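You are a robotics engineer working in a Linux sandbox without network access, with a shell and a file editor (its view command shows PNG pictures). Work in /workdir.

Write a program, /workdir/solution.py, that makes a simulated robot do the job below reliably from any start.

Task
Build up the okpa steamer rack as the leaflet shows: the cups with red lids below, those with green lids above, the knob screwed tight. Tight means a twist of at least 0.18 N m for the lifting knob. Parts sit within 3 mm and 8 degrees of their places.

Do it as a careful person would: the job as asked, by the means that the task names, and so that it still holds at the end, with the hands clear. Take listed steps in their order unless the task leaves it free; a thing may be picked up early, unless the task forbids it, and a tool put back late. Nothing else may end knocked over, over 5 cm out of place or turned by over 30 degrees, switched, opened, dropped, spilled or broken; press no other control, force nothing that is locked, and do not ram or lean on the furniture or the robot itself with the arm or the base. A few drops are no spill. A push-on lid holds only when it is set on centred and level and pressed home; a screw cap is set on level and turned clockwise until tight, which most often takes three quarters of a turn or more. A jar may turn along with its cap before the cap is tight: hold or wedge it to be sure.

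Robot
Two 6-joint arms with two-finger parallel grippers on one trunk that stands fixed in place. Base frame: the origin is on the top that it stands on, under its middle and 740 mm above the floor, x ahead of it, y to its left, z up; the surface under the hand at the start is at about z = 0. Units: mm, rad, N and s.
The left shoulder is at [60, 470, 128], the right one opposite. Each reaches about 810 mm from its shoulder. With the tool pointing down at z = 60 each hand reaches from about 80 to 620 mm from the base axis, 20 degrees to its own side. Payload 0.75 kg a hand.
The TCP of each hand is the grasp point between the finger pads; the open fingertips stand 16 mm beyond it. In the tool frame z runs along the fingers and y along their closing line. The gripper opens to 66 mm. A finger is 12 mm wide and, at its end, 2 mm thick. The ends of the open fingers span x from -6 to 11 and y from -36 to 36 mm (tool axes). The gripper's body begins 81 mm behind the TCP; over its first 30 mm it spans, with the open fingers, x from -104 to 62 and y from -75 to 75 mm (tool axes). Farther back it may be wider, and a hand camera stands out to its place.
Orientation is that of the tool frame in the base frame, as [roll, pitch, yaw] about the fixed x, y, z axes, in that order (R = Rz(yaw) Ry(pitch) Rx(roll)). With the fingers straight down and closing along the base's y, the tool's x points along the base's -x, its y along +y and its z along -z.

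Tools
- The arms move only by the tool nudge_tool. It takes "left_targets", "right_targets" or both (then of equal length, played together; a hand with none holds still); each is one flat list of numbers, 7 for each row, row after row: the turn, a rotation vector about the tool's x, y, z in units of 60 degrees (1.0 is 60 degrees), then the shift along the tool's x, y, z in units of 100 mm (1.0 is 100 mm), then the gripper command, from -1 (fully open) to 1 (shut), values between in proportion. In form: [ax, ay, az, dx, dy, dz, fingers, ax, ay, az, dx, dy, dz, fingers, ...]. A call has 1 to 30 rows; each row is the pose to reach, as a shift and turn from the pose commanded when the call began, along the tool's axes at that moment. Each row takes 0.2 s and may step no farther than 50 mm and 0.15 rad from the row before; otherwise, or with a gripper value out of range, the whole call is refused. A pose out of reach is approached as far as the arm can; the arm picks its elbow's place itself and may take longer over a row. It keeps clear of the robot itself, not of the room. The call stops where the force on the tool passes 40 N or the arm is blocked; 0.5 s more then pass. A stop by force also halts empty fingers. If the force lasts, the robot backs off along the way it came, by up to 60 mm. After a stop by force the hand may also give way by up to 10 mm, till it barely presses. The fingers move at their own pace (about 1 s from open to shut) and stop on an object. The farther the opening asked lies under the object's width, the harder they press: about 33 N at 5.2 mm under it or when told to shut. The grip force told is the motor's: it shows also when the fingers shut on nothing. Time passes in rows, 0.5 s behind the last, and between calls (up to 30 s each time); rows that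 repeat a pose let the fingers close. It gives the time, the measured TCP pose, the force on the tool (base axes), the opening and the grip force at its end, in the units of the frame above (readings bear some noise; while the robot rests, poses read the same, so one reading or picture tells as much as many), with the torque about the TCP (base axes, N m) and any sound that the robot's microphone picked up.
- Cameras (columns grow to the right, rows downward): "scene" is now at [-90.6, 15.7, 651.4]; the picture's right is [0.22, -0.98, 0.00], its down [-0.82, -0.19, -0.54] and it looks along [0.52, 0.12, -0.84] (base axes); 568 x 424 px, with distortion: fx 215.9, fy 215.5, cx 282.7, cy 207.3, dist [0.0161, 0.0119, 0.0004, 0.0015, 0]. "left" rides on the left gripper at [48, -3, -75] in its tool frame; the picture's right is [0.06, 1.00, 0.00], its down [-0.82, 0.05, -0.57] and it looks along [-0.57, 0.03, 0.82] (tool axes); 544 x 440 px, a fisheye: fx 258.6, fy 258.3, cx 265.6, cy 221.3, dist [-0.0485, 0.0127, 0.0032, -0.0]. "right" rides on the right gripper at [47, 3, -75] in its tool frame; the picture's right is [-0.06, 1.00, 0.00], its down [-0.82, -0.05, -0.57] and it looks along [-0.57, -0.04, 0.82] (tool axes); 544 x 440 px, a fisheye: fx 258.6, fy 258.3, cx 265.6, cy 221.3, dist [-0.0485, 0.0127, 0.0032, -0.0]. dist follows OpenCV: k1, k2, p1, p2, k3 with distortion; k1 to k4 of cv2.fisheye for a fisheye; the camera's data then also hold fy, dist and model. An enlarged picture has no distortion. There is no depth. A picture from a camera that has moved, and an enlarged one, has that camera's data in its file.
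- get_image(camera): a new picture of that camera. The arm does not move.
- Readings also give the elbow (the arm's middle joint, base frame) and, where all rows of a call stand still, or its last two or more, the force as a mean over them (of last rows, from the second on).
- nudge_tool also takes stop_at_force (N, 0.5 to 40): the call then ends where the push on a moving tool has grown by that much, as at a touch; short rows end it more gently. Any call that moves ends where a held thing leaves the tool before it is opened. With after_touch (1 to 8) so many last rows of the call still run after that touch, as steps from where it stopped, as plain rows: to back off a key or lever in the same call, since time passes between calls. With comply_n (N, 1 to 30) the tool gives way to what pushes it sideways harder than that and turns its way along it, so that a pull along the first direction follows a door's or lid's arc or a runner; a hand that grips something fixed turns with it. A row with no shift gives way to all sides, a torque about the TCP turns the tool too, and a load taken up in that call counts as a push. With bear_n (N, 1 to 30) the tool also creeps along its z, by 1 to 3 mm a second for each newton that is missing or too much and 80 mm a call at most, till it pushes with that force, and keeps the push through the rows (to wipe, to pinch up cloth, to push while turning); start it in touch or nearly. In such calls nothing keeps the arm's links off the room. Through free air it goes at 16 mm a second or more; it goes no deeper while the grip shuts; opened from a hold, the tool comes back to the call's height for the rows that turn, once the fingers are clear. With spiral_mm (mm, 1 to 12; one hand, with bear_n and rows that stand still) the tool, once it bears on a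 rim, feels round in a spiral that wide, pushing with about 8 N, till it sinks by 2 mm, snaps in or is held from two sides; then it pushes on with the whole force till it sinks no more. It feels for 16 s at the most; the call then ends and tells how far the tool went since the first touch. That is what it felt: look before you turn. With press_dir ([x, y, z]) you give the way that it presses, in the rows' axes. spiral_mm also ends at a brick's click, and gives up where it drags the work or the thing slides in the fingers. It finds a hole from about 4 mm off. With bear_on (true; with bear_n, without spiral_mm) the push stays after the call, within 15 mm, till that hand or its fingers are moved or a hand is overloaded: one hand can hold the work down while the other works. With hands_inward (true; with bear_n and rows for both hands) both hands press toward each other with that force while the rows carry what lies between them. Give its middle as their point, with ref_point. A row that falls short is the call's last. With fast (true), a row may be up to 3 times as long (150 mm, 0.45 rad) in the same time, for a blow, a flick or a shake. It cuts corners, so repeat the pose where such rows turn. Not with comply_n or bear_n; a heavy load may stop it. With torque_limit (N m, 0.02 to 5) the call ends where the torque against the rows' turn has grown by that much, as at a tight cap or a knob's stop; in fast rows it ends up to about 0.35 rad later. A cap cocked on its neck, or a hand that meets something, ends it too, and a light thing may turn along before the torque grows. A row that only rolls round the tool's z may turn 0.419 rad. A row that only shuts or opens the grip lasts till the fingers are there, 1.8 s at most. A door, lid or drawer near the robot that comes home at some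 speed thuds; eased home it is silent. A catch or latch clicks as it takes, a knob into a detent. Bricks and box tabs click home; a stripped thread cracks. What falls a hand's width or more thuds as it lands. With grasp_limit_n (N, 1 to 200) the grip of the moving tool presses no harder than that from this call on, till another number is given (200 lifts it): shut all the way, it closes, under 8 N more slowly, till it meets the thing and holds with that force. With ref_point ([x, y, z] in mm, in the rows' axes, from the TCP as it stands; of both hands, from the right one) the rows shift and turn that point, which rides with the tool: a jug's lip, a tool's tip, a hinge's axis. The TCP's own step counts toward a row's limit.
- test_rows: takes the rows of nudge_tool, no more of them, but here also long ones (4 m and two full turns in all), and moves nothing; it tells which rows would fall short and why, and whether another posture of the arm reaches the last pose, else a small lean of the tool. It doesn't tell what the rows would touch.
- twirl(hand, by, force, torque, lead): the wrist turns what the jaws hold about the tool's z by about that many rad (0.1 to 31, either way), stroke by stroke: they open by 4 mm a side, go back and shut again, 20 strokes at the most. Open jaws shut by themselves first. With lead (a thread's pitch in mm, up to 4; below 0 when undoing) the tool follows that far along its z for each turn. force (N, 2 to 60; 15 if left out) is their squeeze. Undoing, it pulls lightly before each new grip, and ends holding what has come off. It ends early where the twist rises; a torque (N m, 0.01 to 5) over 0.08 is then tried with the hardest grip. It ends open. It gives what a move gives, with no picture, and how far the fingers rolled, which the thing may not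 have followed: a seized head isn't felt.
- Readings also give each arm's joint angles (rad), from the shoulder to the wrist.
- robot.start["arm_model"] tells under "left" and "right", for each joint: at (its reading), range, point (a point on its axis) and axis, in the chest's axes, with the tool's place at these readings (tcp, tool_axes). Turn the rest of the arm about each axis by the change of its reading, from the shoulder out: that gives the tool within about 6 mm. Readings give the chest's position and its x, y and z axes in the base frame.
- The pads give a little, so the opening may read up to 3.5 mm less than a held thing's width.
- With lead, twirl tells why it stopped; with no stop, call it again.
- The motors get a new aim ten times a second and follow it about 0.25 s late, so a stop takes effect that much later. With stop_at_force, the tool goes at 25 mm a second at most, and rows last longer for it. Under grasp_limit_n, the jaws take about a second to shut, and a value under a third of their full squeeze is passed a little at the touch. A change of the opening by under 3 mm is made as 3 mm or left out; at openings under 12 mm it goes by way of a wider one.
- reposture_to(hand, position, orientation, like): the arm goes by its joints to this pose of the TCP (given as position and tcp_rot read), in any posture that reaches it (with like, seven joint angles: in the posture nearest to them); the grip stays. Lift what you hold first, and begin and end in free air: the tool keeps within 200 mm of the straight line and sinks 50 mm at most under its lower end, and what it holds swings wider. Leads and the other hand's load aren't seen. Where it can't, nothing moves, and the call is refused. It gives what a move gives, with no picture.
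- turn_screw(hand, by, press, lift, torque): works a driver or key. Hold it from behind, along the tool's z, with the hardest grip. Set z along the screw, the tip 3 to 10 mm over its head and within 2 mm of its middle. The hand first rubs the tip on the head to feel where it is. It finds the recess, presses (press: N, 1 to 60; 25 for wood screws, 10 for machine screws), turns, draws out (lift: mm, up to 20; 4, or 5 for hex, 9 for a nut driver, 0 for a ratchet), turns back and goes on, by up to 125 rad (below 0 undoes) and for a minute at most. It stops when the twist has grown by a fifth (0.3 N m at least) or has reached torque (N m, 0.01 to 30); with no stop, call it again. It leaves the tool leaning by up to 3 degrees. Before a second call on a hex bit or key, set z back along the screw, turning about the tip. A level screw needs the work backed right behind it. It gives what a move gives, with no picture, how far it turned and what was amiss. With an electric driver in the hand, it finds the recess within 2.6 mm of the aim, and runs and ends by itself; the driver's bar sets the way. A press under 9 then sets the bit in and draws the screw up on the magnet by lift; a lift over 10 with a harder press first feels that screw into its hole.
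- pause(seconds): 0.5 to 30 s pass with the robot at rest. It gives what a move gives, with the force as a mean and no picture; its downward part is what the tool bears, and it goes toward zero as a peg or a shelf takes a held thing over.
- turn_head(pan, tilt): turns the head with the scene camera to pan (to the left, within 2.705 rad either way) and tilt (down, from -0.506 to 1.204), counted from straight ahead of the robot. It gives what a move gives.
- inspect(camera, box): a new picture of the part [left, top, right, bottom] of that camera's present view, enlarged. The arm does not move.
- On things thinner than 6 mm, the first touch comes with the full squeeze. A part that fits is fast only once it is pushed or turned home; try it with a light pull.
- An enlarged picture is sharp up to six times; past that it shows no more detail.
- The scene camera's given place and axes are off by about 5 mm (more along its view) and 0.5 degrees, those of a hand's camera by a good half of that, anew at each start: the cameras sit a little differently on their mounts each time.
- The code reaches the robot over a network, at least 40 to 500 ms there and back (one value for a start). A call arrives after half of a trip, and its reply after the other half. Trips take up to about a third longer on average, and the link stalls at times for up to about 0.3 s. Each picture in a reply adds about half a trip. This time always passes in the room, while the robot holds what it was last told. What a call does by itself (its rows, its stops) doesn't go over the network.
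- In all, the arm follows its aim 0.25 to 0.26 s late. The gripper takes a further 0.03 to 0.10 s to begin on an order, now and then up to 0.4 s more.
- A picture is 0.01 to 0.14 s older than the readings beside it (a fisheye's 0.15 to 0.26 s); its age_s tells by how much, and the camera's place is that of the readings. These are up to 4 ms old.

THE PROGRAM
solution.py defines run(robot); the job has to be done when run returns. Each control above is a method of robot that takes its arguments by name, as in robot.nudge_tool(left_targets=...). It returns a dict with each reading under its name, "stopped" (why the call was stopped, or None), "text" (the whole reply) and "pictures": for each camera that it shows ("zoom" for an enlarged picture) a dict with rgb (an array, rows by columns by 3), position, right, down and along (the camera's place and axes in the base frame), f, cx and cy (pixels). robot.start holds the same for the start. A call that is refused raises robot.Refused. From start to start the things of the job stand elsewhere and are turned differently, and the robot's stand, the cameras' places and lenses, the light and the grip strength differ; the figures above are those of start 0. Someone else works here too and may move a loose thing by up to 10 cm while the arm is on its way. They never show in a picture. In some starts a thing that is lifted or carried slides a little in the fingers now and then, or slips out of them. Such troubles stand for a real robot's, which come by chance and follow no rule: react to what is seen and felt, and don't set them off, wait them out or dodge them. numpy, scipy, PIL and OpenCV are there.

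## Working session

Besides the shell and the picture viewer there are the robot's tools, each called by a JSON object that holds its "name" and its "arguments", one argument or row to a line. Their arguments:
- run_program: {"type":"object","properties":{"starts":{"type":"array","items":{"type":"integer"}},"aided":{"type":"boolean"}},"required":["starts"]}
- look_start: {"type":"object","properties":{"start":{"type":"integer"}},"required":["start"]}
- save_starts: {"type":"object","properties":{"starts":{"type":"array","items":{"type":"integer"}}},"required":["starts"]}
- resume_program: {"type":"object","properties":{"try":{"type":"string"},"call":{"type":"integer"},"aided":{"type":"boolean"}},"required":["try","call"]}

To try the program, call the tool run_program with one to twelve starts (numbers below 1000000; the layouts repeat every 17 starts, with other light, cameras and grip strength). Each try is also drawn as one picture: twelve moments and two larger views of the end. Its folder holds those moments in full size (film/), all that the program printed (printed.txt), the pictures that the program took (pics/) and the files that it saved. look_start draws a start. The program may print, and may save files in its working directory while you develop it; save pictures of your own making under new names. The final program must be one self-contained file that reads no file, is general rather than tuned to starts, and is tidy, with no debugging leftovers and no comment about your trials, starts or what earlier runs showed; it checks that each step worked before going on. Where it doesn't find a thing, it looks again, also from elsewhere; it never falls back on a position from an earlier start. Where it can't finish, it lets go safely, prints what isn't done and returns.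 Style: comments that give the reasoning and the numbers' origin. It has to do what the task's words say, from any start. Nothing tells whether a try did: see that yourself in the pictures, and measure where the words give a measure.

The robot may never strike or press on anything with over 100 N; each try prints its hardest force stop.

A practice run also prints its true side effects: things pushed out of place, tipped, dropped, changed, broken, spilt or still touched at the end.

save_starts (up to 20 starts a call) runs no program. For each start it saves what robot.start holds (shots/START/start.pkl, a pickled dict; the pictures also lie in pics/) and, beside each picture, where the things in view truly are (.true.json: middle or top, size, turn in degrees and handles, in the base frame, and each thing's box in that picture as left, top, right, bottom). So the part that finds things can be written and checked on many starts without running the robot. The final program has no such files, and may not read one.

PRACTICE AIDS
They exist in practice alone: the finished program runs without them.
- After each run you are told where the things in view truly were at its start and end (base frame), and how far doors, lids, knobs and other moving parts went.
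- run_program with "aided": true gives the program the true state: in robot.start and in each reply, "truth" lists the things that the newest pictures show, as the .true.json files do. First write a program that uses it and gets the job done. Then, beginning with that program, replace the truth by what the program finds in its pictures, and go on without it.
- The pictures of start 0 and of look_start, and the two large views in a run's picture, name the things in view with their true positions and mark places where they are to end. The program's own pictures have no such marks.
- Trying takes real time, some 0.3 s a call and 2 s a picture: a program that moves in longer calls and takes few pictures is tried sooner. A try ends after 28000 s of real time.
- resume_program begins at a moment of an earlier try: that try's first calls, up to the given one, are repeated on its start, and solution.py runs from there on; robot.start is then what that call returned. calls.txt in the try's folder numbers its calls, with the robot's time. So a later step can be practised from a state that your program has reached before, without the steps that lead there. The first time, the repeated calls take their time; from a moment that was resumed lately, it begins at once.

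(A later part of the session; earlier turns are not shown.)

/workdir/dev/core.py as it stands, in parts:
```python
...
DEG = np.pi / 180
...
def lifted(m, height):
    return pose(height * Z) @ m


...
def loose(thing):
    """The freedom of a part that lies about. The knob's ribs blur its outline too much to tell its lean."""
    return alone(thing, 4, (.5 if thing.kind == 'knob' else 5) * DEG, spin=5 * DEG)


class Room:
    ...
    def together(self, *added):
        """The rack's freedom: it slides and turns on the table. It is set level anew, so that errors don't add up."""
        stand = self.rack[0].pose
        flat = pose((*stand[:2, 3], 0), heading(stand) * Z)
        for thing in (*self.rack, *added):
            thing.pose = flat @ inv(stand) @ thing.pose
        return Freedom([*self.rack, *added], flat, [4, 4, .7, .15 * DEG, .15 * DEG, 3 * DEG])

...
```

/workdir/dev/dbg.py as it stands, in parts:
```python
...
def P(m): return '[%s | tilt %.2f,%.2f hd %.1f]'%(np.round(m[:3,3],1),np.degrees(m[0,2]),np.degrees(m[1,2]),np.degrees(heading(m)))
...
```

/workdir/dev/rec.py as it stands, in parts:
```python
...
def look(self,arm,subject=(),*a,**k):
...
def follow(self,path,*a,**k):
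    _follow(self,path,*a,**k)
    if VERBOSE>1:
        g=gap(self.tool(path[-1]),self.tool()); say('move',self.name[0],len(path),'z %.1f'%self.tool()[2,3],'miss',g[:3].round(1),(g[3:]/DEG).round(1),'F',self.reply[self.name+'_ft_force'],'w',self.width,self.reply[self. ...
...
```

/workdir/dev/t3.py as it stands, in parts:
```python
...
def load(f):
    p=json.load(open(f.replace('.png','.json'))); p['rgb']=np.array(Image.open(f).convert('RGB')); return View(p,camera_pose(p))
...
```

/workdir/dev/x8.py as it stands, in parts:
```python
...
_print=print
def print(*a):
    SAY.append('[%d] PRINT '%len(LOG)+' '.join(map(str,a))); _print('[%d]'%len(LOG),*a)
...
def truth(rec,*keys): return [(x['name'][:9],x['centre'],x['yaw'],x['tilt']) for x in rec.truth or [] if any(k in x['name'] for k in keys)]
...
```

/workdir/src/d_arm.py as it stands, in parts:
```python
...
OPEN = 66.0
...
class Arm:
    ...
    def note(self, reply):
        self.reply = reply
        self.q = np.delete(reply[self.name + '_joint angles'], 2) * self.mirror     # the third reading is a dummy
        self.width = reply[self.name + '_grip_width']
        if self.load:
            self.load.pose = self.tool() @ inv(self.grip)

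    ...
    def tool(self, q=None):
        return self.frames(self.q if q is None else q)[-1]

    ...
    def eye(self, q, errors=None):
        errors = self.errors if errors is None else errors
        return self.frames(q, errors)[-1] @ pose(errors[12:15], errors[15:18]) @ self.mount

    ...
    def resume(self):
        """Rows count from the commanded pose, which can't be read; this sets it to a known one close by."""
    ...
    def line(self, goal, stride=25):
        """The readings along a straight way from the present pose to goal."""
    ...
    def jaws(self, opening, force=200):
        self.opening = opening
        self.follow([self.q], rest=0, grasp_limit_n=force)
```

```bash
cd /workdir && cat src/g_job.py; for f in build dbg rec x8 replay calls grips moves; do echo "=== $f"; cat dev/$f.py; done
```

```text
# --------------------------------------------------------------------- job

# Postures for Arm.posture. Parked, a hand hides none of the table from the scene camera.
# The lookouts pass over all the parts, and move every joint well, so that its zero can be told from the others'.
PARK = (0, 270, 260, 0, 0)
LOOKOUTS = [(10, 300, 230, 0, 0), (5, 380, 190, 10, 80), (30, 330, 220, -10, -90), (55, 420, 240, 15, -100),
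            (60, 450, 230, 35, 0), (62, 440, 235, 0, 110), (80, 280, 210, -5, 50), (20, 350, 190, 30, 0),
            (45, 480, 240, 20, 0)]
TWIST = .3      # N m; well over the 0.18 asked, as the wrist's friction blurs the reading


def parked(arm, q):
    return abs(q - arm.posture(*PARK)).max() < .1


class Job:
    def __init__(self, robot):
        self.robot, self.room = robot, Room(robot)
        self.setbacks = 0       # since the rack last grew
        self.tight = False

    def travel(self, arm, q):
        """Takes an arm through the air to q, with the other one out of its way. A tight way goes by the parking place."""
        if not parked(arm, q):
            for other in self.room.arms:
                if other is not arm:
                    self.park(other)
            if len(arm.sightings) >= 5:
                self.room.check_rack()
        arm.rise()
        spare, way = way_to(self.room, arm, q)
        if spare < 0 and not parked(arm, q):
            self.park(arm)
            spare, way = way_to(self.room, arm, q)
        if spare < -10:
            raise Trouble(f'there is no free way for the {arm.name} arm')
        arm.clear = 0
        arm.follow(way, rest=3)
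        arm.clear = arm.tool(q)[2, 3]

    def park(self, arm):
        if not parked(arm, arm.q):
            self.travel(arm, arm.posture(*PARK))

    def tour(self, arm, wanted):
        """Looks round with a hand's camera, till the arm is calibrated and no wanted part is missing."""
        room = self.room
        for lookout in LOOKOUTS:
            if len(arm.sightings) >= 7 and not set(wanted) & set(room.missing()):
                break
            if way_to(room, arm, arm.posture(*lookout))[0] < 0:
                continue
            self.travel(arm, arm.posture(*lookout))
            view = room.hand_view(arm)
            covariance = locate(view, [thing for thing in room.things if thing.shape.radius > 20])
            if covariance is not None:
                arm.learn(view.pose, covariance)
                room.search(plan_view([view]), [view])
        if not parked(arm, arm.q):
            self.park(arm)
            room.survey()       # the tour took a while

    def look_over(self):
        """Finds out how things stand: at the start, and after anything went wrong."""
        room = self.room
        for arm in sorted(room.arms, key=lambda arm: -abs(arm.q - arm.posture(*PARK)).max()):
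            arm.note(self.robot.pause(seconds=1))       # fingers that lost their part have shut by now
            if arm.load and arm.width < HOLDS[arm.load.kind].width - 6:
                room.things.remove(arm.load)
                arm.load = None
            if not arm.load and arm.opening == 0:
                arm.jaws(min(arm.width + 20, OPEN))
            self.park(arm)
        room.survey()
        if not room.rack:
            raise Trouble('the stand is not to be seen')
        if not any(arm.sightings for arm in room.arms):
            room.set_level()
        for arm in room.arms:
            if not any(arm.load for arm in room.arms):
                self.tour(arm, [room.next_kind()] if len(room.rack) > 1 else PARTS)
            if len(arm.sightings) < 5:
                raise Trouble(f'the {arm.name} hand has not seen enough to be calibrated')
        for thing in room.loose_parts():
            room.accept(thing)

    def take(self, move):
        room, arm, thing, hold = self.room, move.arm, move.thing, HOLDS[move.thing.kind]
        thing.pose = thing.origin = move.start
        arm.opening = hold.opening
        self.travel(arm, arm.joints(lifted(thing.pose @ move.grip, rise_for(room, thing.pose))))
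        for height in (32, 0):
            drift = room.look(arm, [thing], loose(thing))
            if thing.support < THERE:
                room.things.remove(thing)
                arm.rise()
                view = room.hand_view(arm)      # it may have gone where the rack hides it from the scene camera
                room.search(plan_view([view]), [view])
                raise Trouble(f'the {thing.kind} is no longer where it was')
            goal = lifted(drift @ thing.pose @ move.grip, height)
            arm.follow(arm.line(goal, 12))
        arm.trim(goal, 1.5)
        arm.jaws(0, hold.force)
        if abs(arm.width - hold.width) > 4:
            raise Trouble(f'the fingers closed to {arm.width:.0f} mm on the {thing.kind}')
        arm.load, arm.grip = thing, move.grip
        arm.rise()
        room.look(arm)

    def sight(self, arm):
        """Measures the load against the rack; returns the stand's pose."""
        room = self.room
        room.look(arm, room.rack, room.together())
        if not room.rack_shows() or arm.load.support < THERE:
            raise Trouble(f'the rack or the {arm.load.kind} over it is not where it was')
        return room.rack[0].pose

    def thread(self, arm, seat, narrows, through):
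        """Gets the load over the stud, by dips. It must be truest at the height narrows, and get below through."""
        def height():
            return (inv(self.room.rack[0].pose) @ arm.load.pose)[2, 3]

        entry = lifted(seat, narrows - seat[2, 3])
        arm.follow(arm.arc(arm.dipped(arm.joints(self.sight(arm) @ entry @ arm.grip), narrows - STUD_TOP - 17), stride=5))
        arm.dip(7)      # this takes up the shoulder's play, which shakes the other joints loose
        for _ in range(3):
            if arm.trim(self.sight(arm) @ entry @ arm.grip, .8):
                break
        # Where it catches, it is slid about under the dip's light push: 8 mm press with some 12 N.
        for x, y, turn in ((0, 0, 0), (0, 0, 0), (1.5, 0, 3), (-1.5, 0, -3), (0, 1.5, 3), (0, -1.5, -3)):
            aim = pose((x, y, 0), (0, 0, turn * DEG)) @ entry @ arm.grip
            while height() > through:
                arm.trim(self.room.rack[0].pose @ aim, .8)
                if arm.dip(8) < 2.5:
                    break
            if height() <= through:
                return
            self.sight(arm)
        raise Trouble(f'the {arm.load.kind} does not go onto the rod')

    def let_down(self, arm, goal):
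        """Lowers the load till it rests, lets go and rises."""
        thing = arm.load
        for _ in range(3):
            arm.follow(arm.line(lifted(goal, -2) @ arm.grip, 6))
            if (thing.pose - goal)[2, 3] < 1.5:
                break
        arm.load = None
        arm.jaws(HOLDS[thing.kind].opening)
        thing.pose = goal
        arm.rise()

    def put_in(self, arm, goal):
        """Puts the load into its place in the rack."""
        room, thing = self.room, arm.load
        seat = inv(room.rack[0].pose) @ goal
        self.travel(arm, arm.joints(lifted(goal, rise_for(room, goal)) @ arm.grip))
        if thing.kind == 'knob':
            self.thread(arm, seat, STUD_TOP, THREAD_TOP + 4)
        elif on_rod(room, goal):
            self.thread(arm, seat, ROD_TOP, SQUARE_TOP - 3)
        else:
            arm.follow(arm.line(self.sight(arm) @ lifted(seat, CUP_SHOULDER + 12) @ arm.grip, 12))
            arm.trim(self.sight(arm) @ lifted(seat, CUP_SHOULDER + 12) @ arm.grip, 2)
        self.let_down(arm, room.rack[0].pose @ seat)
        room.look(arm, [*room.rack, thing], room.together(thing), loose(thing))
        if not room.accept(thing):
            raise Trouble(f'the {thing.kind} does not sit in its place')
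        self.setbacks = 0

    def put_down(self, arm, goals=()):
        """Sets the load down outside the rack: at one of the goals, or else wherever it can."""
        room, thing = self.room, arm.load
        goal = plan_put(room, arm, goals)
        if goal is None:
            goal = plan_put(room, arm, [thing.origin, *rests(room, thing), *rests(room, thing, lying=True)])
        if goal is None:
            raise Trouble(f'there is no place to set the {thing.kind} down')
        self.travel(arm, arm.joints(lifted(goal, rise_for(room, goal)) @ arm.grip))
        room.look(arm)
        self.let_down(arm, goal)
        room.look(arm, [thing], loose(thing))
        if thing.support < THERE:
            raise Trouble(f'the {thing.kind} did not stay where it was set down')

    def add_part(self):
        """Moves one part: into the rack if it can."""
        room = self.room
        arm, goals = next((arm for arm in room.arms if arm.load), None), room.places()
        if arm is None:
            if not room.loose_parts(room.next_kind()):
                raise Trouble(f'no {room.next_kind()} is to be seen')
            move = plan_next(room, self.setbacks)
            self.take(move)
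            arm, goals = move.arm, move.goals
        goal = plan_put(room, arm, room.places()) if arm.load.kind == room.next_kind() else None
        if goal is None:
            self.put_down(arm, goals)
        else:
            self.put_in(arm, goal)

    def tighten(self):
        """Screws the knob down. The fingers stand along its axis, and lean only to come and go: that saves reach."""
        room, knob = self.room, self.room.rack[-1]
        arm = min(room.arms, key=lambda arm: norm((knob.pose - arm.foot)[:2, 3]))
        ahead = (knob.pose - arm.foot)[:2, 3]
        facing = pose(20 * Z, np.arctan2(ahead[1], ahead[0]) * Z)

        def tool(height, lean):
            return pose(knob.pose[:3, 3] + height * Z) @ facing @ about(Y, -lean * DEG) @ DOWN

        arm.opening = HOLDS['knob'].opening
        self.travel(arm, arm.joints(tool(40, 10)))
        for height, lean in ((15, 3), (0, 0)):
            drift = room.look(arm, room.rack, room.together())
            if not room.rack_shows():
                raise Trouble('the rack is not where it was')
            arm.follow(arm.line(drift @ tool(height, lean), 6))
        arm.trim(drift @ tool(0, 0), 1)
        self.twirl(arm)
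        arm.follow(arm.line(tool(40, 10), 10))
        self.park(arm)
        self.tight = True

    def twirl(self, arm):
        for _ in range(4):
            arm.note(self.robot.twirl(hand=arm.name, by=31, force=15, torque=TWIST, lead=1))
            arm.command = None
            if arm.reply['stopped']:
                return

    def work(self):
        unsure = True
        for _ in range(60):     # 13 steps, and a good allowance for detours and second tries
            try:
                if unsure:
                    self.look_over()
                    unsure = False
                if self.room.next_kind():
                    self.add_part()
                else:
                    return self.tighten()
            except (Trouble, self.robot.Refused) as trouble:
                print(f'Looking again: {trouble}.')
                unsure = True
                self.setbacks += 1
                if self.setbacks > 8:
                    return

    def leave(self):
        """Lets go safely and takes the hands clear."""
        for arm in self.room.arms:
            try:
                if arm.load:
                    self.put_down(arm)
                self.park(arm)
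            except (Trouble, self.robot.Refused) as trouble:
                print(f'The {arm.name} hand could not be cleared: {trouble}.')


def run(robot):
    job = Job(robot)
    job.work()
    job.leave()
    left = ORDER[max(len(job.room.rack) - 1, 0):] + ['tightening the knob'] * (not job.tight)
    print('Not done: ' + ', '.join(left) + '.' if left else 'The rack is built and its knob is tight.')
=== build
"""python3 dev/build.py [driver.py ...] -> solution.py (and dev/core.py without driver)"""
import glob,sys
core=''.join(open(f).read() for f in sorted(glob.glob('/workdir/src/*.py')))
open('/workdir/dev/core.py','w').write(core)
open('/workdir/solution.py','w').write(core.rstrip('\n')+'\n'+''.join('\n\n'+open(f).read() for f in sys.argv[1:]))
=== dbg
def overlay(view,things,others=(),sc=2,crop=True):
    im=cv2.resize(np.clip(view.rgb,0,255).astype(np.uint8),None,fx=sc,fy=sc,interpolation=cv2.INTER_CUBIC)
    im=(255*(im/255.)**.8).astype(np.uint8)
    for t in things:
        P,uv,n,c,ro,sh=view.outline(t,(*things,*others))
        if not len(uv): continue
        o,w=view.crossings(uv,n,c,3); ok=((abs(o)<1.3)&(w>.2)).any(1)
        for u,k in zip(uv,ok):
            cv2.circle(im,tuple(int(a) for a in ((u+.5)*sc-.5)*16),18,(0,255,255) if k else (255,0,255),-1,cv2.LINE_AA,4)
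    return im
def savepic(name,im): cv2.imwrite(name,im[...,::-1],[cv2.IMWRITE_JPEG_QUALITY,90] if name.endswith('jpg') else [])
def P(m): return '[%s | tilt %.2f,%.2f hd %.1f]'%(np.round(m[:3,3],1),np.degrees(m[0,2]),np.degrees(m[1,2]),np.degrees(heading(m)))
np.set_printoptions(precision=2,suppress=True,linewidth=200)
=== rec
# ---- development only: recorder, checkpoints, overlays
import pickle, time, os, io
LOG=[]
SAY=[]
def say(*a):
    SAY.append('[%d] '%len(LOG)+' '.join(map(str,a)))
    if 'End' in globals(): print(SAY[-1])
def finish():
    pickle.dump(LOG,open('log.pkl','wb')); open('say.txt','w').write('\n'.join(SAY)+'\n')
class Recorder:
    def __init__(s,robot): s.r=robot; s.start=robot.start; s.Refused=robot.Refused; s.truth=robot.start.get('truth'); pickle.dump(dict(robot.start,pictures={k:{a:b for a,b in p.items() if a!='rgb'} for k,p in robot.start['pictures'].items()}),open('start.pkl','wb'))
    def __getattr__(s,name):
        f=getattr(s.r,name)
        def call(**kw):
            r=f(**kw); small=dict(r); small['pictures']={k:{a:b for a,b in p.items() if a!='rgb'} for k,p in r.get('pictures',{}).items()}
            LOG.append((name,kw,small))
            if r.get('truth'): s.truth=r['truth']
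            if r.get('stopped'): say('STOP',name,r['stopped'])
            return r
        return call
_blocks=FINGER+[b for _,b in BODY]
class _P(pickle.Pickler):
    def persistent_id(s,o):
        if isinstance(o,Recorder): return 'robot'
        if isinstance(o,Shape):
            for k,v in SHAPES.items():
                if v is o: return k
        if isinstance(o,type) and o.__name__ in('Job','Room','Arm','Thing','View','Block'): return 'class '+o.__name__
class _U(pickle.Unpickler):
    def persistent_load(s,i): return s.robot if i=='robot' else globals().get('_'+i[6:],globals()[i[6:]]) if i.startswith('class ') else SHAPES[i]
def checkpoint(job,tag=''):
    with open('cp_%03d%s.pkl'%(len(LOG),tag),'wb') as f: _P(f).dump(job)
def restore(path,robot):
    u=_U(open(path,'rb')); u.robot=robot; return u.load()
_fit=fit; LAST={}
def fit(views,things,freedoms,others=(),span=8):
    LAST.update(views=views,things=things,others=others); return _fit(views,things,freedoms,others,span)
_look=Room.look
def look(self,arm,subject=(),*a,**k):
    before=[t.pose for t in subject[:1]]; g0=arm.grip
    d=_look(self,arm,subject,*a,**k)
    ims=[overlay(v,LAST['things'],LAST['others'],1) for v in LAST['views']]
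    H=max(i.shape[0] for i in ims); savepic('look_%03d.jpg'%len(LOG),np.hstack([np.pad(i,((0,H-i.shape[0]),(0,0),(0,0))) for i in ims]))
    if VERBOSE:
        g=gap(arm.tool(),inv(d)@arm.tool()); o='look %s drift %s %s'%(arm.name[0],g[:3].round(1),(g[3:]/DEG).round(1))
        if subject: g=gap(before[0],subject[0].pose); o+=' | %s %.2f by %s %s'%(subject[0].kind,subject[0].support,g[:3].round(1),(g[3:]/DEG).round(1))
        if arm.load: g=gap(np.eye(4),inv(arm.grip)@g0); o+=' | load %.2f by %s %s'%(arm.load.support,g[:3].round(1),(g[3:]/DEG).round(1))
        say(o)
    return d
Room.look=look
_follow=Arm.follow
def follow(self,path,*a,**k):
    _follow(self,path,*a,**k)
    if VERBOSE>1:
        g=gap(self.tool(path[-1]),self.tool()); say('move',self.name[0],len(path),'z %.1f'%self.tool()[2,3],'miss',g[:3].round(1),(g[3:]/DEG).round(1),'F',self.reply[self.name+'_ft_force'],'w',self.width,self.reply[self.name+'_grip_force'])
Arm.follow=follow
VERBOSE=1
def sounds():
    for i,(n,k,r) in enumerate(LOG):
        if r.get('sound') or r.get('sounds'): print('sound',i+1,r.get('sound') or r.get('sounds'))
_dip=Arm.dip
def dip(self,d):
    r=_dip(self,d)
    if VERBOSE and self.load: say('dip %.0f -> %.1f'%(d,r),P(inv(JOB[0].room.rack[0].pose)@self.load.pose),self.reply[self.name+'_ft_force'])
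    return r
Arm.dip=dip
JOB=[]
_accept=Room.accept
def accept(self,thing):
    if thing.kind==self.next_kind():
        off=min((inv(g)@thing.pose for g in self.places()),key=lambda m:norm(m[:3,3]))
        if norm(off[:3,3])<60: say('ACCEPT?',thing.kind,'%.2f'%thing.support,P(off))
    return _accept(self,thing)
Room.accept=accept
=== x8
# full run with logging
_add=Job.add_part
def add_part(self):
    checkpoint(self); _add(self)
Job.add_part=add_part
_tighten=Job.tighten
def tighten(self):
    checkpoint(self); _tighten(self)
Job.tighten=tighten
_take=Job.take
def take(self,mv):
    say('TAKE',mv.thing.kind,mv.arm.name,'cost %.1f'%mv.cost,'at',P(mv.start),'lean %.0f'%np.degrees(np.arctan2(np.cross(mv.grip[:3,2],mv.grip[:3,1])[2],-mv.grip[2,2])),'t %.0f'%mv.arm.reply['time_s'],'real %.0f cpu %.0f'%(time.time()-T0,time.process_time()))
    _take(self,mv); say('width',mv.arm.width)
Job.take=take
_over=Job.look_over
def look_over(self):
    checkpoint(self,'o'); _over(self); r=self.room
    say('SEEN missing',r.missing(),'sightings',[len(a.sightings) for a in r.arms],' '.join('%s(%d,%d,%d%s)'%(t.kind[0],*t.middle,'' if tilt(t.pose)<.1 else ' t%d'%np.degrees(tilt(t.pose))) for t in r.things if t not in r.rack[1:]))
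    savepic('plan_%03d.jpg'%len(LOG),overlay(r.plan,r.things,(),1))
Job.look_over=look_over
_print=print
def print(*a):
    SAY.append('[%d] PRINT '%len(LOG)+' '.join(map(str,a))); _print('[%d]'%len(LOG),*a)
T0=time.time()
_run=run; _Job=Job
def truth(rec,*keys): return [(x['name'][:9],x['centre'],x['yaw'],x['tilt']) for x in rec.truth or [] if any(k in x['name'] for k in keys)]
def twirl_log(rec):
    for i,(n,k,r) in enumerate(LOG):
        if n=='twirl': print(i+1,k,[l for l in r['text'].split('\n') if not l.startswith(('left_','right_','chest','head'))],r['stopped'],[(x['name'][:9],x['centre'],x['yaw']) for x in r.get('truth') or [] if 'knob' in x['name'] or 'stand' in x['name']])
def run(robot):
    global Job
    rec=Recorder(robot)
    job=restore(RESUME,rec) if 'RESUME' in globals() else _Job(rec); JOB.append(job)
    try:
        Job=lambda robot: job
        _cls=_Job
        _run(rec)
    finally:
        twirl_log(rec); print('real %.0f cpu %.0f'%(time.time()-T0,time.process_time())); finish()
=== replay
"""offline replay of a run: from replay import *; job,rec=replay('runs/008_start46', cp=None)"""
import sys,glob,json,os,pickle
sys.path.insert(0,'/workdir/dev')
exec(open('/workdir/dev/core.py').read()); exec(open('/workdir/dev/dbg.py').read()); exec(open('/workdir/dev/rec.py').read())
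class End(Exception): pass
class Fake:
    class Refused(Exception): pass
    def __init__(s,run,at=0):
        s.run=run; s.log=pickle.load(open(run+'/log.pkl','rb')); s.i=at
        s.files=sorted(glob.glob(run+'/pics/*.png')); s.byc={}
        k=len(s.files)-sum(len(r['pictures']) for n,kw,r in s.log)
        for i,(n,kw,r) in enumerate(s.log):
            for c in r['pictures']: s.byc[i,c]=s.files[k]; k+=1
        s.start=s.first()
    def rgb(s,f): return cv2.imread(f)[...,::-1].copy()
    def first(s):
        st=pickle.load(open(s.run+'/start.pkl','rb'))
        for c,p in st['pictures'].items():
            f=glob.glob(s.run+'/pics/000_%s.png'%c)
            if f: p['rgb']=s.rgb(f[0])
        return st
    def __getattr__(s,name):
        def call(**kw):
            if s.i>=len(s.log) or s.log[s.i][0]!=name: raise End('log has %s at %d, asked %s'%(s.log[s.i][0] if s.i<len(s.log) else None,s.i,name))
            r=dict(s.log[s.i][2]); r['pictures']={c:dict(p,rgb=s.rgb(s.byc[s.i,c])) for c,p in r['pictures'].items()}; s.i+=1
            return r
        return call
def replay(run,cp=None):
    run=os.path.abspath(run); os.makedirs('/tmp/rp',exist_ok=True); os.chdir('/tmp/rp')
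    fake=Fake(run,cp or 0); rec=Recorder(fake); LOG[:]=fake.log[:fake.i]
    return (restore(glob.glob(run+'/cp_%03d*.pkl'%cp)[0],rec) if cp else Job(rec)),fake
=== calls
"""calls.py run from to hand [name part]"""
import pickle,sys,numpy as np
run,a,b,h=sys.argv[1:5]; key=sys.argv[5] if len(sys.argv)>5 else None
L=pickle.load(open(run+'/log.pkl','rb'))
for i in range(int(a)-1,min(int(b),len(L))):
    n,k,r=L[i]
    if n in('inspect','get_image'): continue
    p=np.array(r[h+'_position']); t=''
    if key:
        T=[x for x in r.get('truth') or [] if key in x['name']]
        if T: x=min(T,key=lambda x:np.linalg.norm(x['centre']-p)); t='%s y%d t%d'%([int(v) for v in x['centre']],x['yaw'],x['tilt'])
    print(i+1,n[:5],len(k.get(h+'_targets',[]))//7,r['time_s'],p,'w',r[h+'_grip_width'],r[h+'_grip_force'],'F',r[h+'_ft_force'],'T',r[h+'_ft_torque'],t,(r['stopped'] or '')[:70],r.get('sound',''))
=== grips
import sys,re
for run in sys.argv[1:]:
    o=[];cur=None
    for l in open(run+'/say.txt'):
        m=re.search(r'TAKE (\w)\D* (\w)\w+ cost.*tilt ([-.\d]+),([-.\d]+).*lean (-?\d+)',l)
        if m: cur='%s%s%s%s'%(m[1],m[2],m[5],'L' if abs(float(m[3]))+abs(float(m[4]))>30 else ''); o.append(cur)
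        m=re.search(r'load ([.\d]+) by \[(.*?)\] \[(.*?)\]',l)
        if m:
            d=[float(x) for x in m[2].split()]; r=[float(x) for x in m[3].split()]
            if max(map(abs,d))>3.5 or max(map(abs,r))>3 or float(m[1])<.72: o[-1]+=' <%s %s %s %s>'%(l.split()[0],m[1],[round(x) for x in d],[round(x) for x in r])
        if 'STOP' in l: o[-1]+=' LOST'if 'left the tool' in l else ' STOP'
    print(run[-7:],' | '.join(o))
=== moves
"""prints when things truly moved (from an aided log)"""
import pickle,sys,numpy as np
for run in sys.argv[1:]:
    L=pickle.load(open(run+'/log.pkl','rb')); last={}
    for i,(n,k,r) in enumerate(L):
        for x in r.get('truth') or []:
            if any(a in x['name'] for a in('stand','knob','sleeve','board','shirt','leaflet')):
                p=last.get(x['name']); c=np.array(x['centre'])
                if p is not None and np.linalg.norm(p-c)>4: print(run,i+1,n,r.get('time_s'),x['name'],p,c,r.get('left_position'),r.get('right_position'))
                last[x['name']]=c
```

View /workdir/start0/pics/000_scene.png

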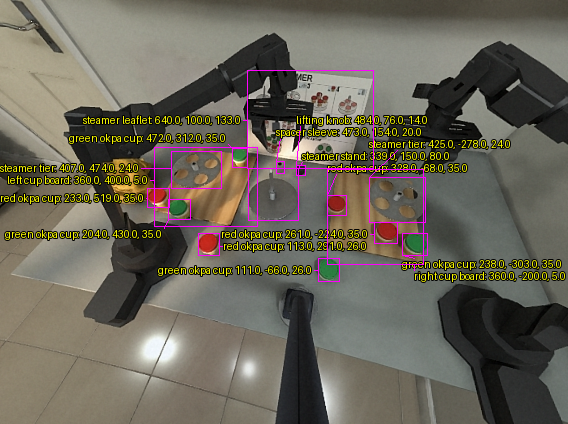

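```bash
cd /workdir && ls runs | tail -30; ls runs/015_start37 | head -80; nproc; python3 dev/grips.py runs/015_start3*
```

```text
002_start2
003_start2
004_start11
004_start6
005_start3
006_start20
007_start21
007_start25
007_start29
007_start30
007_start31
007_start33
008_start46
009_start46
010_start46
011_start46
012_start46
013_start46
014_start34
014_start35
014_start36
014_start37
015_start34
015_start35
015_start36
015_start37
015_start38
015_start39
calls.txt
cp_000o.pkl
cp_100.pkl
cp_123.pkl
cp_145.pkl
cp_183.pkl
cp_208.pkl
cp_234.pkl
cp_259.pkl
cp_272o.pkl
cp_303.pkl
cp_327.pkl
cp_391.pkl
cp_424.pkl
cp_450.pkl
cp_474.pkl
cp_498.pkl
cp_524.pkl
cp_587.pkl
film
film.png
log.pkl
look_104.jpg
look_107.jpg
look_112.jpg
look_116.jpg
look_123.jpg
look_128.jpg
look_131.jpg
look_136.jpg
look_140.jpg
look_145.jpg
look_149.jpg
look_152.jpg
look_157.jpg
look_161.jpg
look_165.jpg
look_169.jpg
look_183.jpg
look_188.jpg
look_191.jpg
look_196.jpg
look_200.jpg
look_203.jpg
look_208.jpg
look_214.jpg
look_217.jpg
look_222.jpg
look_226.jpg
look_229.jpg
look_234.jpg
look_238.jpg
look_241.jpg
look_246.jpg
look_250.jpg
look_253.jpg
look_259.jpg
look_265.jpg
look_268.jpg
look_307.jpg
look_310.jpg
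look_315.jpg
look_319.jpg
look_322.jpg
look_327.jpg
look_331.jpg
look_334.jpg
look_339.jpg
look_343.jpg
look_347.jpg
look_354.jpg
look_361.jpg
look_391.jpg
look_396.jpg
look_399.jpg
look_404.jpg
look_408.jpg
look_412.jpg
look_415.jpg
look_424.jpg
2
start34 tl45 | rr55 <[125] 0.95 [-2, 0, 5] [0, 3, 0]> | rl45 | rl-15 LOST | rl-15 | rr55 | sl15 | sl-15 | tr45 | gl0 | gl55 <[389] 0.88 [4, 1, 1] [2, -1, -2]> | gl-15 LOST | gr55 | gl-30 LOST | gl-30 <[487] 1.00 [0, -1, -2] [0, -10, 0]> | kr45 <[517] 0.93 [-9, 1, -1] [0, 0, 0]>
start35 tl45 | rl45 | rr55 | rr30 | rl-45 | sl15 | tr45 | gl0 | gr55 | gl45 | gr55 | kr45 <[455] 0.68 [0, 0, -1] [0, 0, 0]> <[476] 0.71 [0, 0, -2] [0, 0, 0]> STOP
start36 tl45 | rl45 | rr45 | rl30 | rl0 | sl30 | tr45 | gr55 <[305] 0.93 [-1, 0, 3] [0, 3, 0]> | gr30 | gl-15 <[359] 0.72 [-1, -2, 4] [-2, 0, -1]> <[362] 0.69 [0, 1, -1] [-2, 2, -1]> <[380] 0.99 [2, 2, -1] [4, -2, 1]> | gr15 | gl55 | kr45 <[456] 0.66 [3, -1, 0] [0, 0, 0]> STOP
start37 gl45L | gl0 | tl45 | rr55 | rl45 | rl30 | rl-15 LOST | rl-15 <[319] 0.99 [-1, -1, 1] [-3, 1, -1]> | sl55L <[354] 0.92 [2, -1, -3] [-1, -4, 3]> | tr45 | gl0 | gl0 | gl0 | gr55 | kr45 STOP
start38 tl45 | rl45 | rr45 | rl30 | rl-15 | rr45 | sl15 | tr45 | gl0 | gl55 | gr-45 | gr55L <[400] 0.71 [-1, 0, 4] [0, 1, 0]> <[404] 0.55 [5, -1, -4] [0, 3, 0]> <[420] 0.58 [-1, 0, 0] [0, 0, 0]> <[436] 0.56 [0, 1, 1] [0, 0, 0]> <[452] 0.54 [1, 0, 2] [0, 0, 0]> <[468] 0.56 [0, -1, -1] [0, 0, 0]> <[484] 0.54 [0, 0, 1] [0, 0, 0]> <[500] 0.53 [0, 0, 1] [0, 0, 0]> <[516] 0.55 [0, 0, 1] [0, 0, 0]> <[532] 0.54 [0, 0, -1] [0, 0, 0]> <[536] 0.46 [1, 2, -5] [1, 2, -1]>
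start39 tl45 | rl55 <[154] 0.98 [-4, 0, -1] [0, 0, 0]> | rr45 | rl45 | rl45 | sl30 | gl90L | tr45 | gl0 | gr55 <[419] 0.82 [1, -3, 8] [-1, 4, 1]> | gr-45 | gl75L | kr45 <[497] 0.64 [1, -1, -2] [0, 1, 0]> STOP
```

```bash
cd /workdir && ls runs/015_start37 | grep -v look_ | grep -v cp_; cat runs/015_start37/printed.txt | tail -12 | cut -c1-600; python3 dev/calls.py runs/015_start37 587 620 right knob; python3 - <<'E'
import pickle
for s in (34,35,36,37,39):
    L=pickle.load(open('/workdir/runs/015_start%d/log.pkl'%s,'rb'))
    for i,(n,k,r) in enumerate(L):
        if n=='twirl':
            h=k['hand']; print(s,i+1,r['time_s'],h,r[h+'_joint angles'],r[h+'_position'],r[h+'_ft_force'],r[h+'_ft_torque'],r['stopped'],[(x['centre'],x['yaw'],x['tilt']) for x in r.get('truth') or [] if 'knob' in x['name'] or 'stand' in x['name']])
E
```

```text
calls.txt
film
film.png
log.pkl
pics
plan_100.jpg
plan_303.jpg
printed.txt
say.txt
solution.py
start.pkl
[272] Looking again: the left arm stopped short: stopped in row 7 (left hand): the held thing left the tool; the commanded pose is now the measured one.
[606] The rack is built and its knob is tight.
[606] 598 {'hand': 'left', 'by': 31, 'force': 15, 'torque': 0.3, 'lead': 1} ['time_s: 875.3', 'fingers rolled: 11.222', 'strokes: 5'] None [('steamer s', [322.0, 142.0, 80.0], 24.0), ('lifting k', [322.0, 142.0, 163.0], -72.0)]
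[606] 599 {'hand': 'left', 'by': 31, 'force': 15, 'torque': 0.3, 'lead': 1} ['time_s: 941.8', 'fingers rolled: 9.303', 'strokes: 7'] None [('steamer s', [322.0, 142.0, 80.0], 24.0), ('lifting k', [322.0, 142.0, 162.0], 114.0)]
[606] 600 {'hand': 'left', 'by': 31, 'force': 15, 'torque': 0.3, 'lead': 1} ['time_s: 1007.2', 'fingers rolled: 15.446', 'strokes: 6'] None [('steamer s', [322.0, 142.0, 80.0], 24.0), ('lifting k', [322.0, 142.0, 159.0], -50.0)]
[606] 601 {'hand': 'left', 'by': 31, 'force': 15, 'torque': 0.3, 'lead': 1} ['time_s: 1073.9', 'fingers rolled: 3.246', 'strokes: 4', 'stopped: the twist at the wrist rose to the torque asked for'] the twist at the wrist rose to the torque asked for [('steamer s', [327.0, 142.0, 80.0], 21.0), ('lifting k', [327.0, 142.0, 159.0], 177.0)]
[606] real 2328 cpu 200
588 nudge 22 791.0 [ 320.7 -482.6  262.1] w 57.6 0.1 F [5.4, -0.4, 2.0] T [-0.11, -0.25, -0.02] [322, 142, 165] y-152 t0  
589 nudge 1 791.8 [ 320.6 -482.6  262. ] w 57.6 0.0 F [6.1, 1.4, 2.4] T [-0.06, -0.22, -0.07] [322, 142, 165] y-152 t0  
591 nudge 0 795.5 [ 320.  -482.8  261.6] w 57.6 0.1 F [3.9, 0.8, 2.3] T [-0.01, -0.14, -0.01] [322, 142, 165] y-152 t0  
594 nudge 0 800.6 [ 319.1 -482.7  261.6] w 57.6 0.1 F [4.3, 0.1, 0.7] T [-0.05, -0.12, 0.01] [322, 142, 165] y-152 t0  
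597 nudge 0 804.6 [ 318.7 -482.7  261.7] w 57.6 0.0 F [4.5, -0.3, 0.2] T [-0.04, -0.11, 0.02] [322, 142, 165] y-152 t0  
598 twirl 0 875.3 [ 316.9 -482.8  263.9] w 57.6 0.0 F [0.3, -0.2, 0.0] T [-0.01, -0.02, 0.0] [322, 142, 163] y-72 t0  
599 twirl 0 941.8 [ 316.7 -482.7  264.3] w 57.6 0.1 F [-1.2, -0.2, -0.1] T [0.02, 0.01, -0.01] [322, 142, 162] y114 t0  
600 twirl 0 1007.2 [ 316.6 -482.7  264.4] w 57.6 0.1 F [0.5, 0.2, 0.0] T [-0.02, 0.0, 0.01] [322, 142, 159] y-50 t0  
601 twirl 0 1073.9 [ 316.6 -482.7  264.4] w 57.6 0.0 F [-0.5, 0.3, -0.5] T [0.0, -0.01, 0.01] [327, 142, 159] y177 t0 the twist at the wrist rose to the torque asked for 
602 repos 0 1074.7 [ 316.6 -482.7  264.4] w 57.6 0.0 F [0.8, 0.0, 0.0] T [-0.02, 0.01, 0.0] [327, 142, 159] y177 t0  
603 nudge 0 1079.7 [ 316.6 -482.7  264.4] w 57.6 0.0 F [0.3, 0.2, -0.1] T [0.02, -0.01, 0.01] [327, 142, 159] y177 t0  
604 nudge 0 1084.7 [ 316.6 -482.7  264.4] w 57.6 0.2 F [1.0, -0.8, 0.4] T [-0.03, 0.01, 0.01] [327, 142, 159] y177 t0  
605 nudge 0 1088.1 [ 316.6 -482.7  264.4] w 57.6 0.0 F [0.3, 0.1, 0.6] T [0.0, 0.01, 0.05] [327, 142, 159] y177 t0  
606 nudge 0 1091.3 [ 316.6 -482.7  264.4] w 57.6 0.2 F [-0.5, 0.0, 0.1] T [0.01, 0.03, 0.03] [327, 142, 159] y177 t0  
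34 567 889.2 left [0.873, 0.241, 0.0, 1.459, -0.072, 1.447, -2.674] [344.3, 152.5, 167.0] [3.8, -3.3, 1.7] [0.07, 0.13, 0.0] None [([340.0, 152.0, 80.0], 89.0, 0), ([340.0, 152.0, 163.0], 151.0, 0)]
34 568 958.0 left [0.878, 0.241, 0.0, 1.466, -0.079, 1.431, -2.735] [344.7, 151.2, 165.3] [1.0, -0.7, 1.6] [0.12, 0.13, 0.04] None [([340.0, 152.0, 80.0], 89.0, 0), ([340.0, 152.0, 162.0], 156.0, 0)]
34 569 1035.8 left [0.881, 0.246, 0.0, 1.478, -0.084, 1.428, -3.06] [343.4, 152.5, 159.3] [-0.4, 1.8, 2.2] [0.08, 0.07, 0.04] None [([340.0, 152.0, 80.0], 89.0, 0), ([340.0, 152.0, 161.0], -20.0, 0)]
34 570 1108.0 left [0.88, 0.248, 0.0, 1.468, -0.084, 1.428, -2.873] [345.2, 150.9, 161.8] [0.5, -0.9, 1.5] [0.12, 0.12, 0.03] None [([340.0, 152.0, 80.0], 89.0, 0), ([340.0, 152.0, 160.0], 154.0, 0)]
35 507 1061.9 left [0.983, 0.452, 0.0, 1.086, -0.019, 1.571, -3.058] [335.1, 63.4, 182.0] [0.7, -1.2, 0.0] [-0.08, -0.03, 0.03] None [([337.0, 69.0, 80.0], -82.0, 0), ([337.0, 69.0, 164.0], 86.0, 0)]
35 508 1092.0 left [0.979, 0.45, 0.0, 1.084, -0.017, 1.583, -2.719] [335.6, 66.2, 183.4] [-5.2, 6.1, -6.3] [-0.19, -0.1, 0.05] the arm has no room for the strokes [([337.0, 69.0, 80.0], -82.0, 0), ([337.0, 69.0, 164.0], 54.0, 0)]
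36 493 819.6 left [1.045, 0.367, 0.0, 1.206, -0.009, 1.588, -3.06] [292.0, 73.7, 186.6] [4.5, -7.8, 2.5] [0.2, 0.14, 0.02] None [([293.0, 75.0, 80.0], 3.0, 0), ([293.0, 75.0, 164.0], 80.0, 0)]
36 494 874.3 left [1.038, 0.37, 0.0, 1.21, 0.002, 1.585, -2.698] [292.8, 73.8, 184.5] [-2.0, 2.9, 1.2] [-0.05, -0.16, 0.07] the arm has no room for the strokes [([293.0, 75.0, 80.0], 3.0, 0), ([293.0, 75.0, 164.0], -95.0, 0)]
37 598 875.3 left [0.859, 0.208, 0.0, 1.511, 0.093, 1.433, -2.749] [317.1, 144.1, 166.2] [1.5, -1.3, -0.4] [0.02, -0.08, 0.04] None [([322.0, 142.0, 80.0], 24.0, 0), ([322.0, 142.0, 163.0], -72.0, 0)]
37 599 941.8 left [0.848, 0.208, 0.0, 1.522, 0.098, 1.419, -2.543] [319.6, 145.5, 162.7] [-0.3, 1.0, -0.1] [-0.04, -0.05, -0.01] None [([322.0, 142.0, 80.0], 24.0, 0), ([322.0, 142.0, 162.0], 114.0, 0)]
37 600 1007.2 left [0.85, 0.213, 0.0, 1.524, 0.098, 1.415, -2.745] [320.1, 145.5, 160.3] [-1.5, 3.3, -2.3] [-0.11, -0.09, 0.06] None [([322.0, 142.0, 80.0], 24.0, 0), ([322.0, 142.0, 159.0], -50.0, 0)]
37 601 1073.9 left [0.864, 0.211, 0.0, 1.522, 0.096, 1.415, -1.93] [315.6, 141.4, 161.6] [-1.9, 2.5, -1.3] [-0.04, -0.04, -0.03] the twist at the wrist rose to the torque asked for [([327.0, 142.0, 80.0], 21.0, 0), ([327.0, 142.0, 159.0], 177.0, 0)]
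39 579 906.0 left [1.045, 0.616, 0.0, 0.819, -0.007, 1.702, -2.817] [322.4, 20.8, 179.2] [-7.4, 12.0, -2.1] [-0.26, -0.14, 0.03] the arm has no room for the strokes [([323.0, 22.0, 80.0], -105.0, 0), ([323.0, 22.0, 164.0], 100.0, 0)]
```

```bash
cd /workdir && cat > dev/x9.py <<'E'
# experiment: own strokes
RESUME='/workdir/runs/015_start37/cp_587.pkl'
def T(rec): return truth(rec,'knob','stand')
def roll(arm,angle,stride,**opt):
    if arm.command is None: arm.resume()
    n=int(abs(angle)/stride)+1
    rows=[[0,0,a/(60*DEG),0,0,0,1-2*arm.opening/OPEN] for a in np.linspace(0,angle,n+1)[1:]]
    q0=arm.q
    arm.note(arm.robot.nudge_tool(**{arm.name+'_targets':np.ravel(rows).tolist()},**opt))
    r=arm.reply
    _print('roll %.2f'%angle,opt,'went %.2f'%(arm.q[5]-q0[5]),'t',r['time_s'],P(arm.tool()),'w',arm.width,'F',r[arm.name+'_ft_force'],'T',r[arm.name+'_ft_torque'],r['stopped'],r.get('sound',''),T(arm.robot))
    if r['stopped']: arm.command=None; return False
    arm.command=arm.command+np.eye(6)[5]*angle; return True
def twirl(self,arm):
    _print(T(arm.robot),P(arm.tool()),P(self.room.rack[0].pose))
    arm.follow(arm.line(lifted(arm.tool(),-5),3))
    for i in range(11):
        roll(arm,-2.7-arm.q[5],.4)
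        arm.jaws(0,10)
        if not roll(arm,5.4,.2,torque_limit=.1): break
        arm.jaws(48)
    arm.resume(); _print('resumed',P(arm.tool()),T(arm.robot),arm.reply[arm.name+'_ft_force'],arm.reply[arm.name+'_ft_torque'])
    arm.jaws(48); roll(arm,-1-arm.q[5],.4)
    self.room.look(arm,self.room.rack,self.room.together(),loose(self.room.rack[-1]))
    _print('knob',P(inv(self.room.rack[0].pose)@self.room.rack[-1].pose),self.room.rack[-1].support)
    arm.jaws(0)
    for lim in (.1,.2,.25,.3,.4,.5,.6):
        roll(arm,.5,.03,torque_limit=lim)
        arm.resume()
        r=self.robot.pause(seconds=.5); arm.note(r); _print('  rest',r[arm.name+'_ft_force'],r[arm.name+'_ft_torque'],P(arm.tool()),T(arm.robot))
    arm.jaws(58)
_Job.twirl=twirl
E
python3 dev/build.py dev/dbg.py dev/rec.py dev/x8.py dev/x9.py
```

```text
(no output)
```

{"name": "resume_program", "arguments": {
  "try": "015_start37",
  "call": 587,
  "aided": true
}}

```text
start 37: the program ran to its end; ended at 959 s after 86 calls; force stops 0; side effects: none; picture: runs/016_start37/film.png
truly, at the start (base frame, mm): steamer stand middle [311.0, 136.0, 80.0], turned 25.0 degrees; steamer tier middle [418.0, 490.0, 24.0], turned -90.0 degrees; red okpa cup middle [211.0, 587.0, 35.0], turned 1.0 degrees; red okpa cup middle [259.0, -102.0, 35.0], turned -155.0 degrees; red okpa cup middle [101.0, 317.0, 26.0], turned -3.0 degrees; red okpa cup middle [489.0, 88.0, 26.0], turned 173.0 degrees; steamer tier middle [443.0, -281.0, 24.0], turned 174.0 degrees; green okpa cup middle [132.0, -242.0, 26.0], turned 129.0 degrees; green okpa cup middle [213.0, 450.0, 35.0], turned 58.0 degrees; green okpa cup middle [103.0, -23.0, 26.0], turned 113.0 degrees; green okpa cup middle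 [373.0, 270.0, 25.0], turned -179.0 degrees; spacer sleeve middle [426.0, 279.0, 13.0], turned 0.0 degrees; lifting knob middle [393.0, -60.0, 23.0], turned 149.0 degrees; right cup board middle [360.0, -150.0, 5.0], turned -90.0 degrees; steamer leaflet middle [639.0, 170.0, 133.0], turned -89.0 degrees; left cup board middle [360.0, 450.0, 5.0], turned -90.0 degrees
truly, at the end (base frame, mm): steamer stand middle [323.0, 142.0, 80.0], turned 20.0 degrees; steamer tier middle [323.0, 142.0, 60.0], turned -158.0 degrees; red okpa cup middle [268.0, 166.0, 44.0], turned -131.0 degrees; red okpa cup middle [300.0, 87.0, 44.0], turned -166.0 degrees; red okpa cup middle [376.0, 120.0, 44.0], turned 91.0 degrees; steamer tier middle [323.0, 142.0, 130.0], turned -70.0 degrees; green okpa cup middle [376.0, 119.0, 114.0], turned 83.0 degrees; green okpa cup middle [297.0, 89.0, 114.0], turned -2.0 degrees; green okpa cup middle [268.0, 166.0, 114.0], turned 136.0 degrees; green okpa cup middle [346.0, 196.0, 114.0], turned 142.0 degrees; lifting knob middle [323.0, 142.0, 159.0], turned 166.0 degrees; left cup board middle [360.0, 450.0, 5.0], turned -90.0 degrees; yellow t-shirt middle [300.0, 744.0, 35.0], its own corners (two of the hem, then the upper outer ends) [[295.0, 663.0, 2.0], [277.0, 739.0, 1.0], [398.0, 760.0, 1.0], [227.0, 683.0, 3.0]], the middle of its top edge [353.0, 836.0, 2.0], 17% lying open; right cup board middle [360.0, -150.0, 5.0], turned -90.0 degrees
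nd): the torque grew by the amount asked; the commanded pose is now the measured one  [('steamer s', [319.0, 144.0, 80.0], 23.0, 0), ('lifting k', [319.0, 144.0, 159.0], -174.0, 0)]
  rest [2.3, -2.4, 1.2] [0.4, 0.03, 0.05] [[325.5 152.6 158.9] | tilt -1.38,1.21 hd -178.9] [('steamer s', [319.0, 144.0, 80.0], 23.0, 0), ('lifting k', [319.0, 144.0, 159.0], -174.0, 0)]
roll 0.50 {'torque_limit': 0.3} went 0.06 t 934.2 [[325.5 152.6 158.9] | tilt -1.38,1.21 hd 177.8] w 33.6 F [-0.6, 1.3, 0.5] T [0.0, -0.05, -0.18] stopped in row 4 (left hand): the torque grew by the amount asked; the commanded pose is now the measured one  [('steamer s', [319.0, 144.0, 80.0], 23.0, 0), ('lifting k', [319.0, 144.0, 159.0], -178.0, 0)]
  rest [0.9, -1.1, 0.4] [0.34, -0.11, 0.06] [[325.5 152.6 158.9] | tilt -1.38,1.21 hd 177.8] [('steamer s', [319.0, 144.0, 80.0], 23.0, 0), ('lifting k', [319.0, 144.0, 159.0], -178.0, 0)]
roll 0.50 {'torque_limit': 0.4} went 0.08 t 938.3 [[325.8 152.8 158.9] | tilt -1.29,1.29 hd 172.9] w 33.6 F [-2.2, 2.4, -0.5] T [0.1, -0.17, -0.02] stopped in row 5 (left hand): the torque grew by the amount asked; the commanded pose is now the measured one  [('steamer s', [319.0, 144.0, 80.0], 23.0, 0), ('lifting k', [319.0, 144.0, 159.0], 178.0, 0)]
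  rest [1.0, -1.8, -0.2] [0.3, -0.12, 0.1] [[325.5 152.6 158.9] | tilt -1.38,1.21 hd 172.9] [('steamer s', [319.0, 144.0, 80.0], 23.0, 0), ('lifting k', [319.0, 144.0, 159.0], 178.0, 0)]
roll 0.50 {'torque_limit': 0.5} went 0.08 t 942.5 [[325.5 152.6 158.9] | tilt -1.38,1.21 hd 168.2] w 33.6 F [-1.8, 1.5, -0.6] T [0.0, -0.13, 0.02] stopped in row 5 (left hand): the torque grew by the amount asked; the commanded pose is now the measured one  [('steamer s', [319.0, 144.0, 80.0], 23.0, 0), ('lifting k', [319.0, 144.0, 159.0], 173.0, 0)]
  rest [0.3, -1.5, 0.6] [0.35, -0.14, 0.05] [[325.5 152.6 158.9] | tilt -1.38,1.21 hd 168.2] [('steamer s', [319.0, 144.0, 80.0], 23.0, 0), ('lifting k', [319.0, 144.0, 159.0], 173.0, 0)]
roll 0.50 {'torque_limit': 0.6} went 0.48 t 949.1 [[325.1 154.9 158.7] | tilt -1.75,1.65 hd 141.0] w 33.3 F [-2.0, 2.4, 2.7] T [-0.1, -0.09, 0.37] None  [('steamer s', [323.0, 142.0, 80.0], 20.0, 0), ('lifting k', [323.0, 142.0, 159.0], 166.0, 0)]
  rest [-0.4, -1.7, -0.6] [0.3, -0.14, 0.01] [[325.1 154.9 158.7] | tilt -1.75,1.65 hd 140.9] [('steamer s', [323.0, 142.0, 80.0], 20.0, 0), ('lifting k', [323.0, 142.0, 159.0], 166.0, 0)]
[86] The rack is built and its knob is tight.
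[86] real 2089 cpu 13
```

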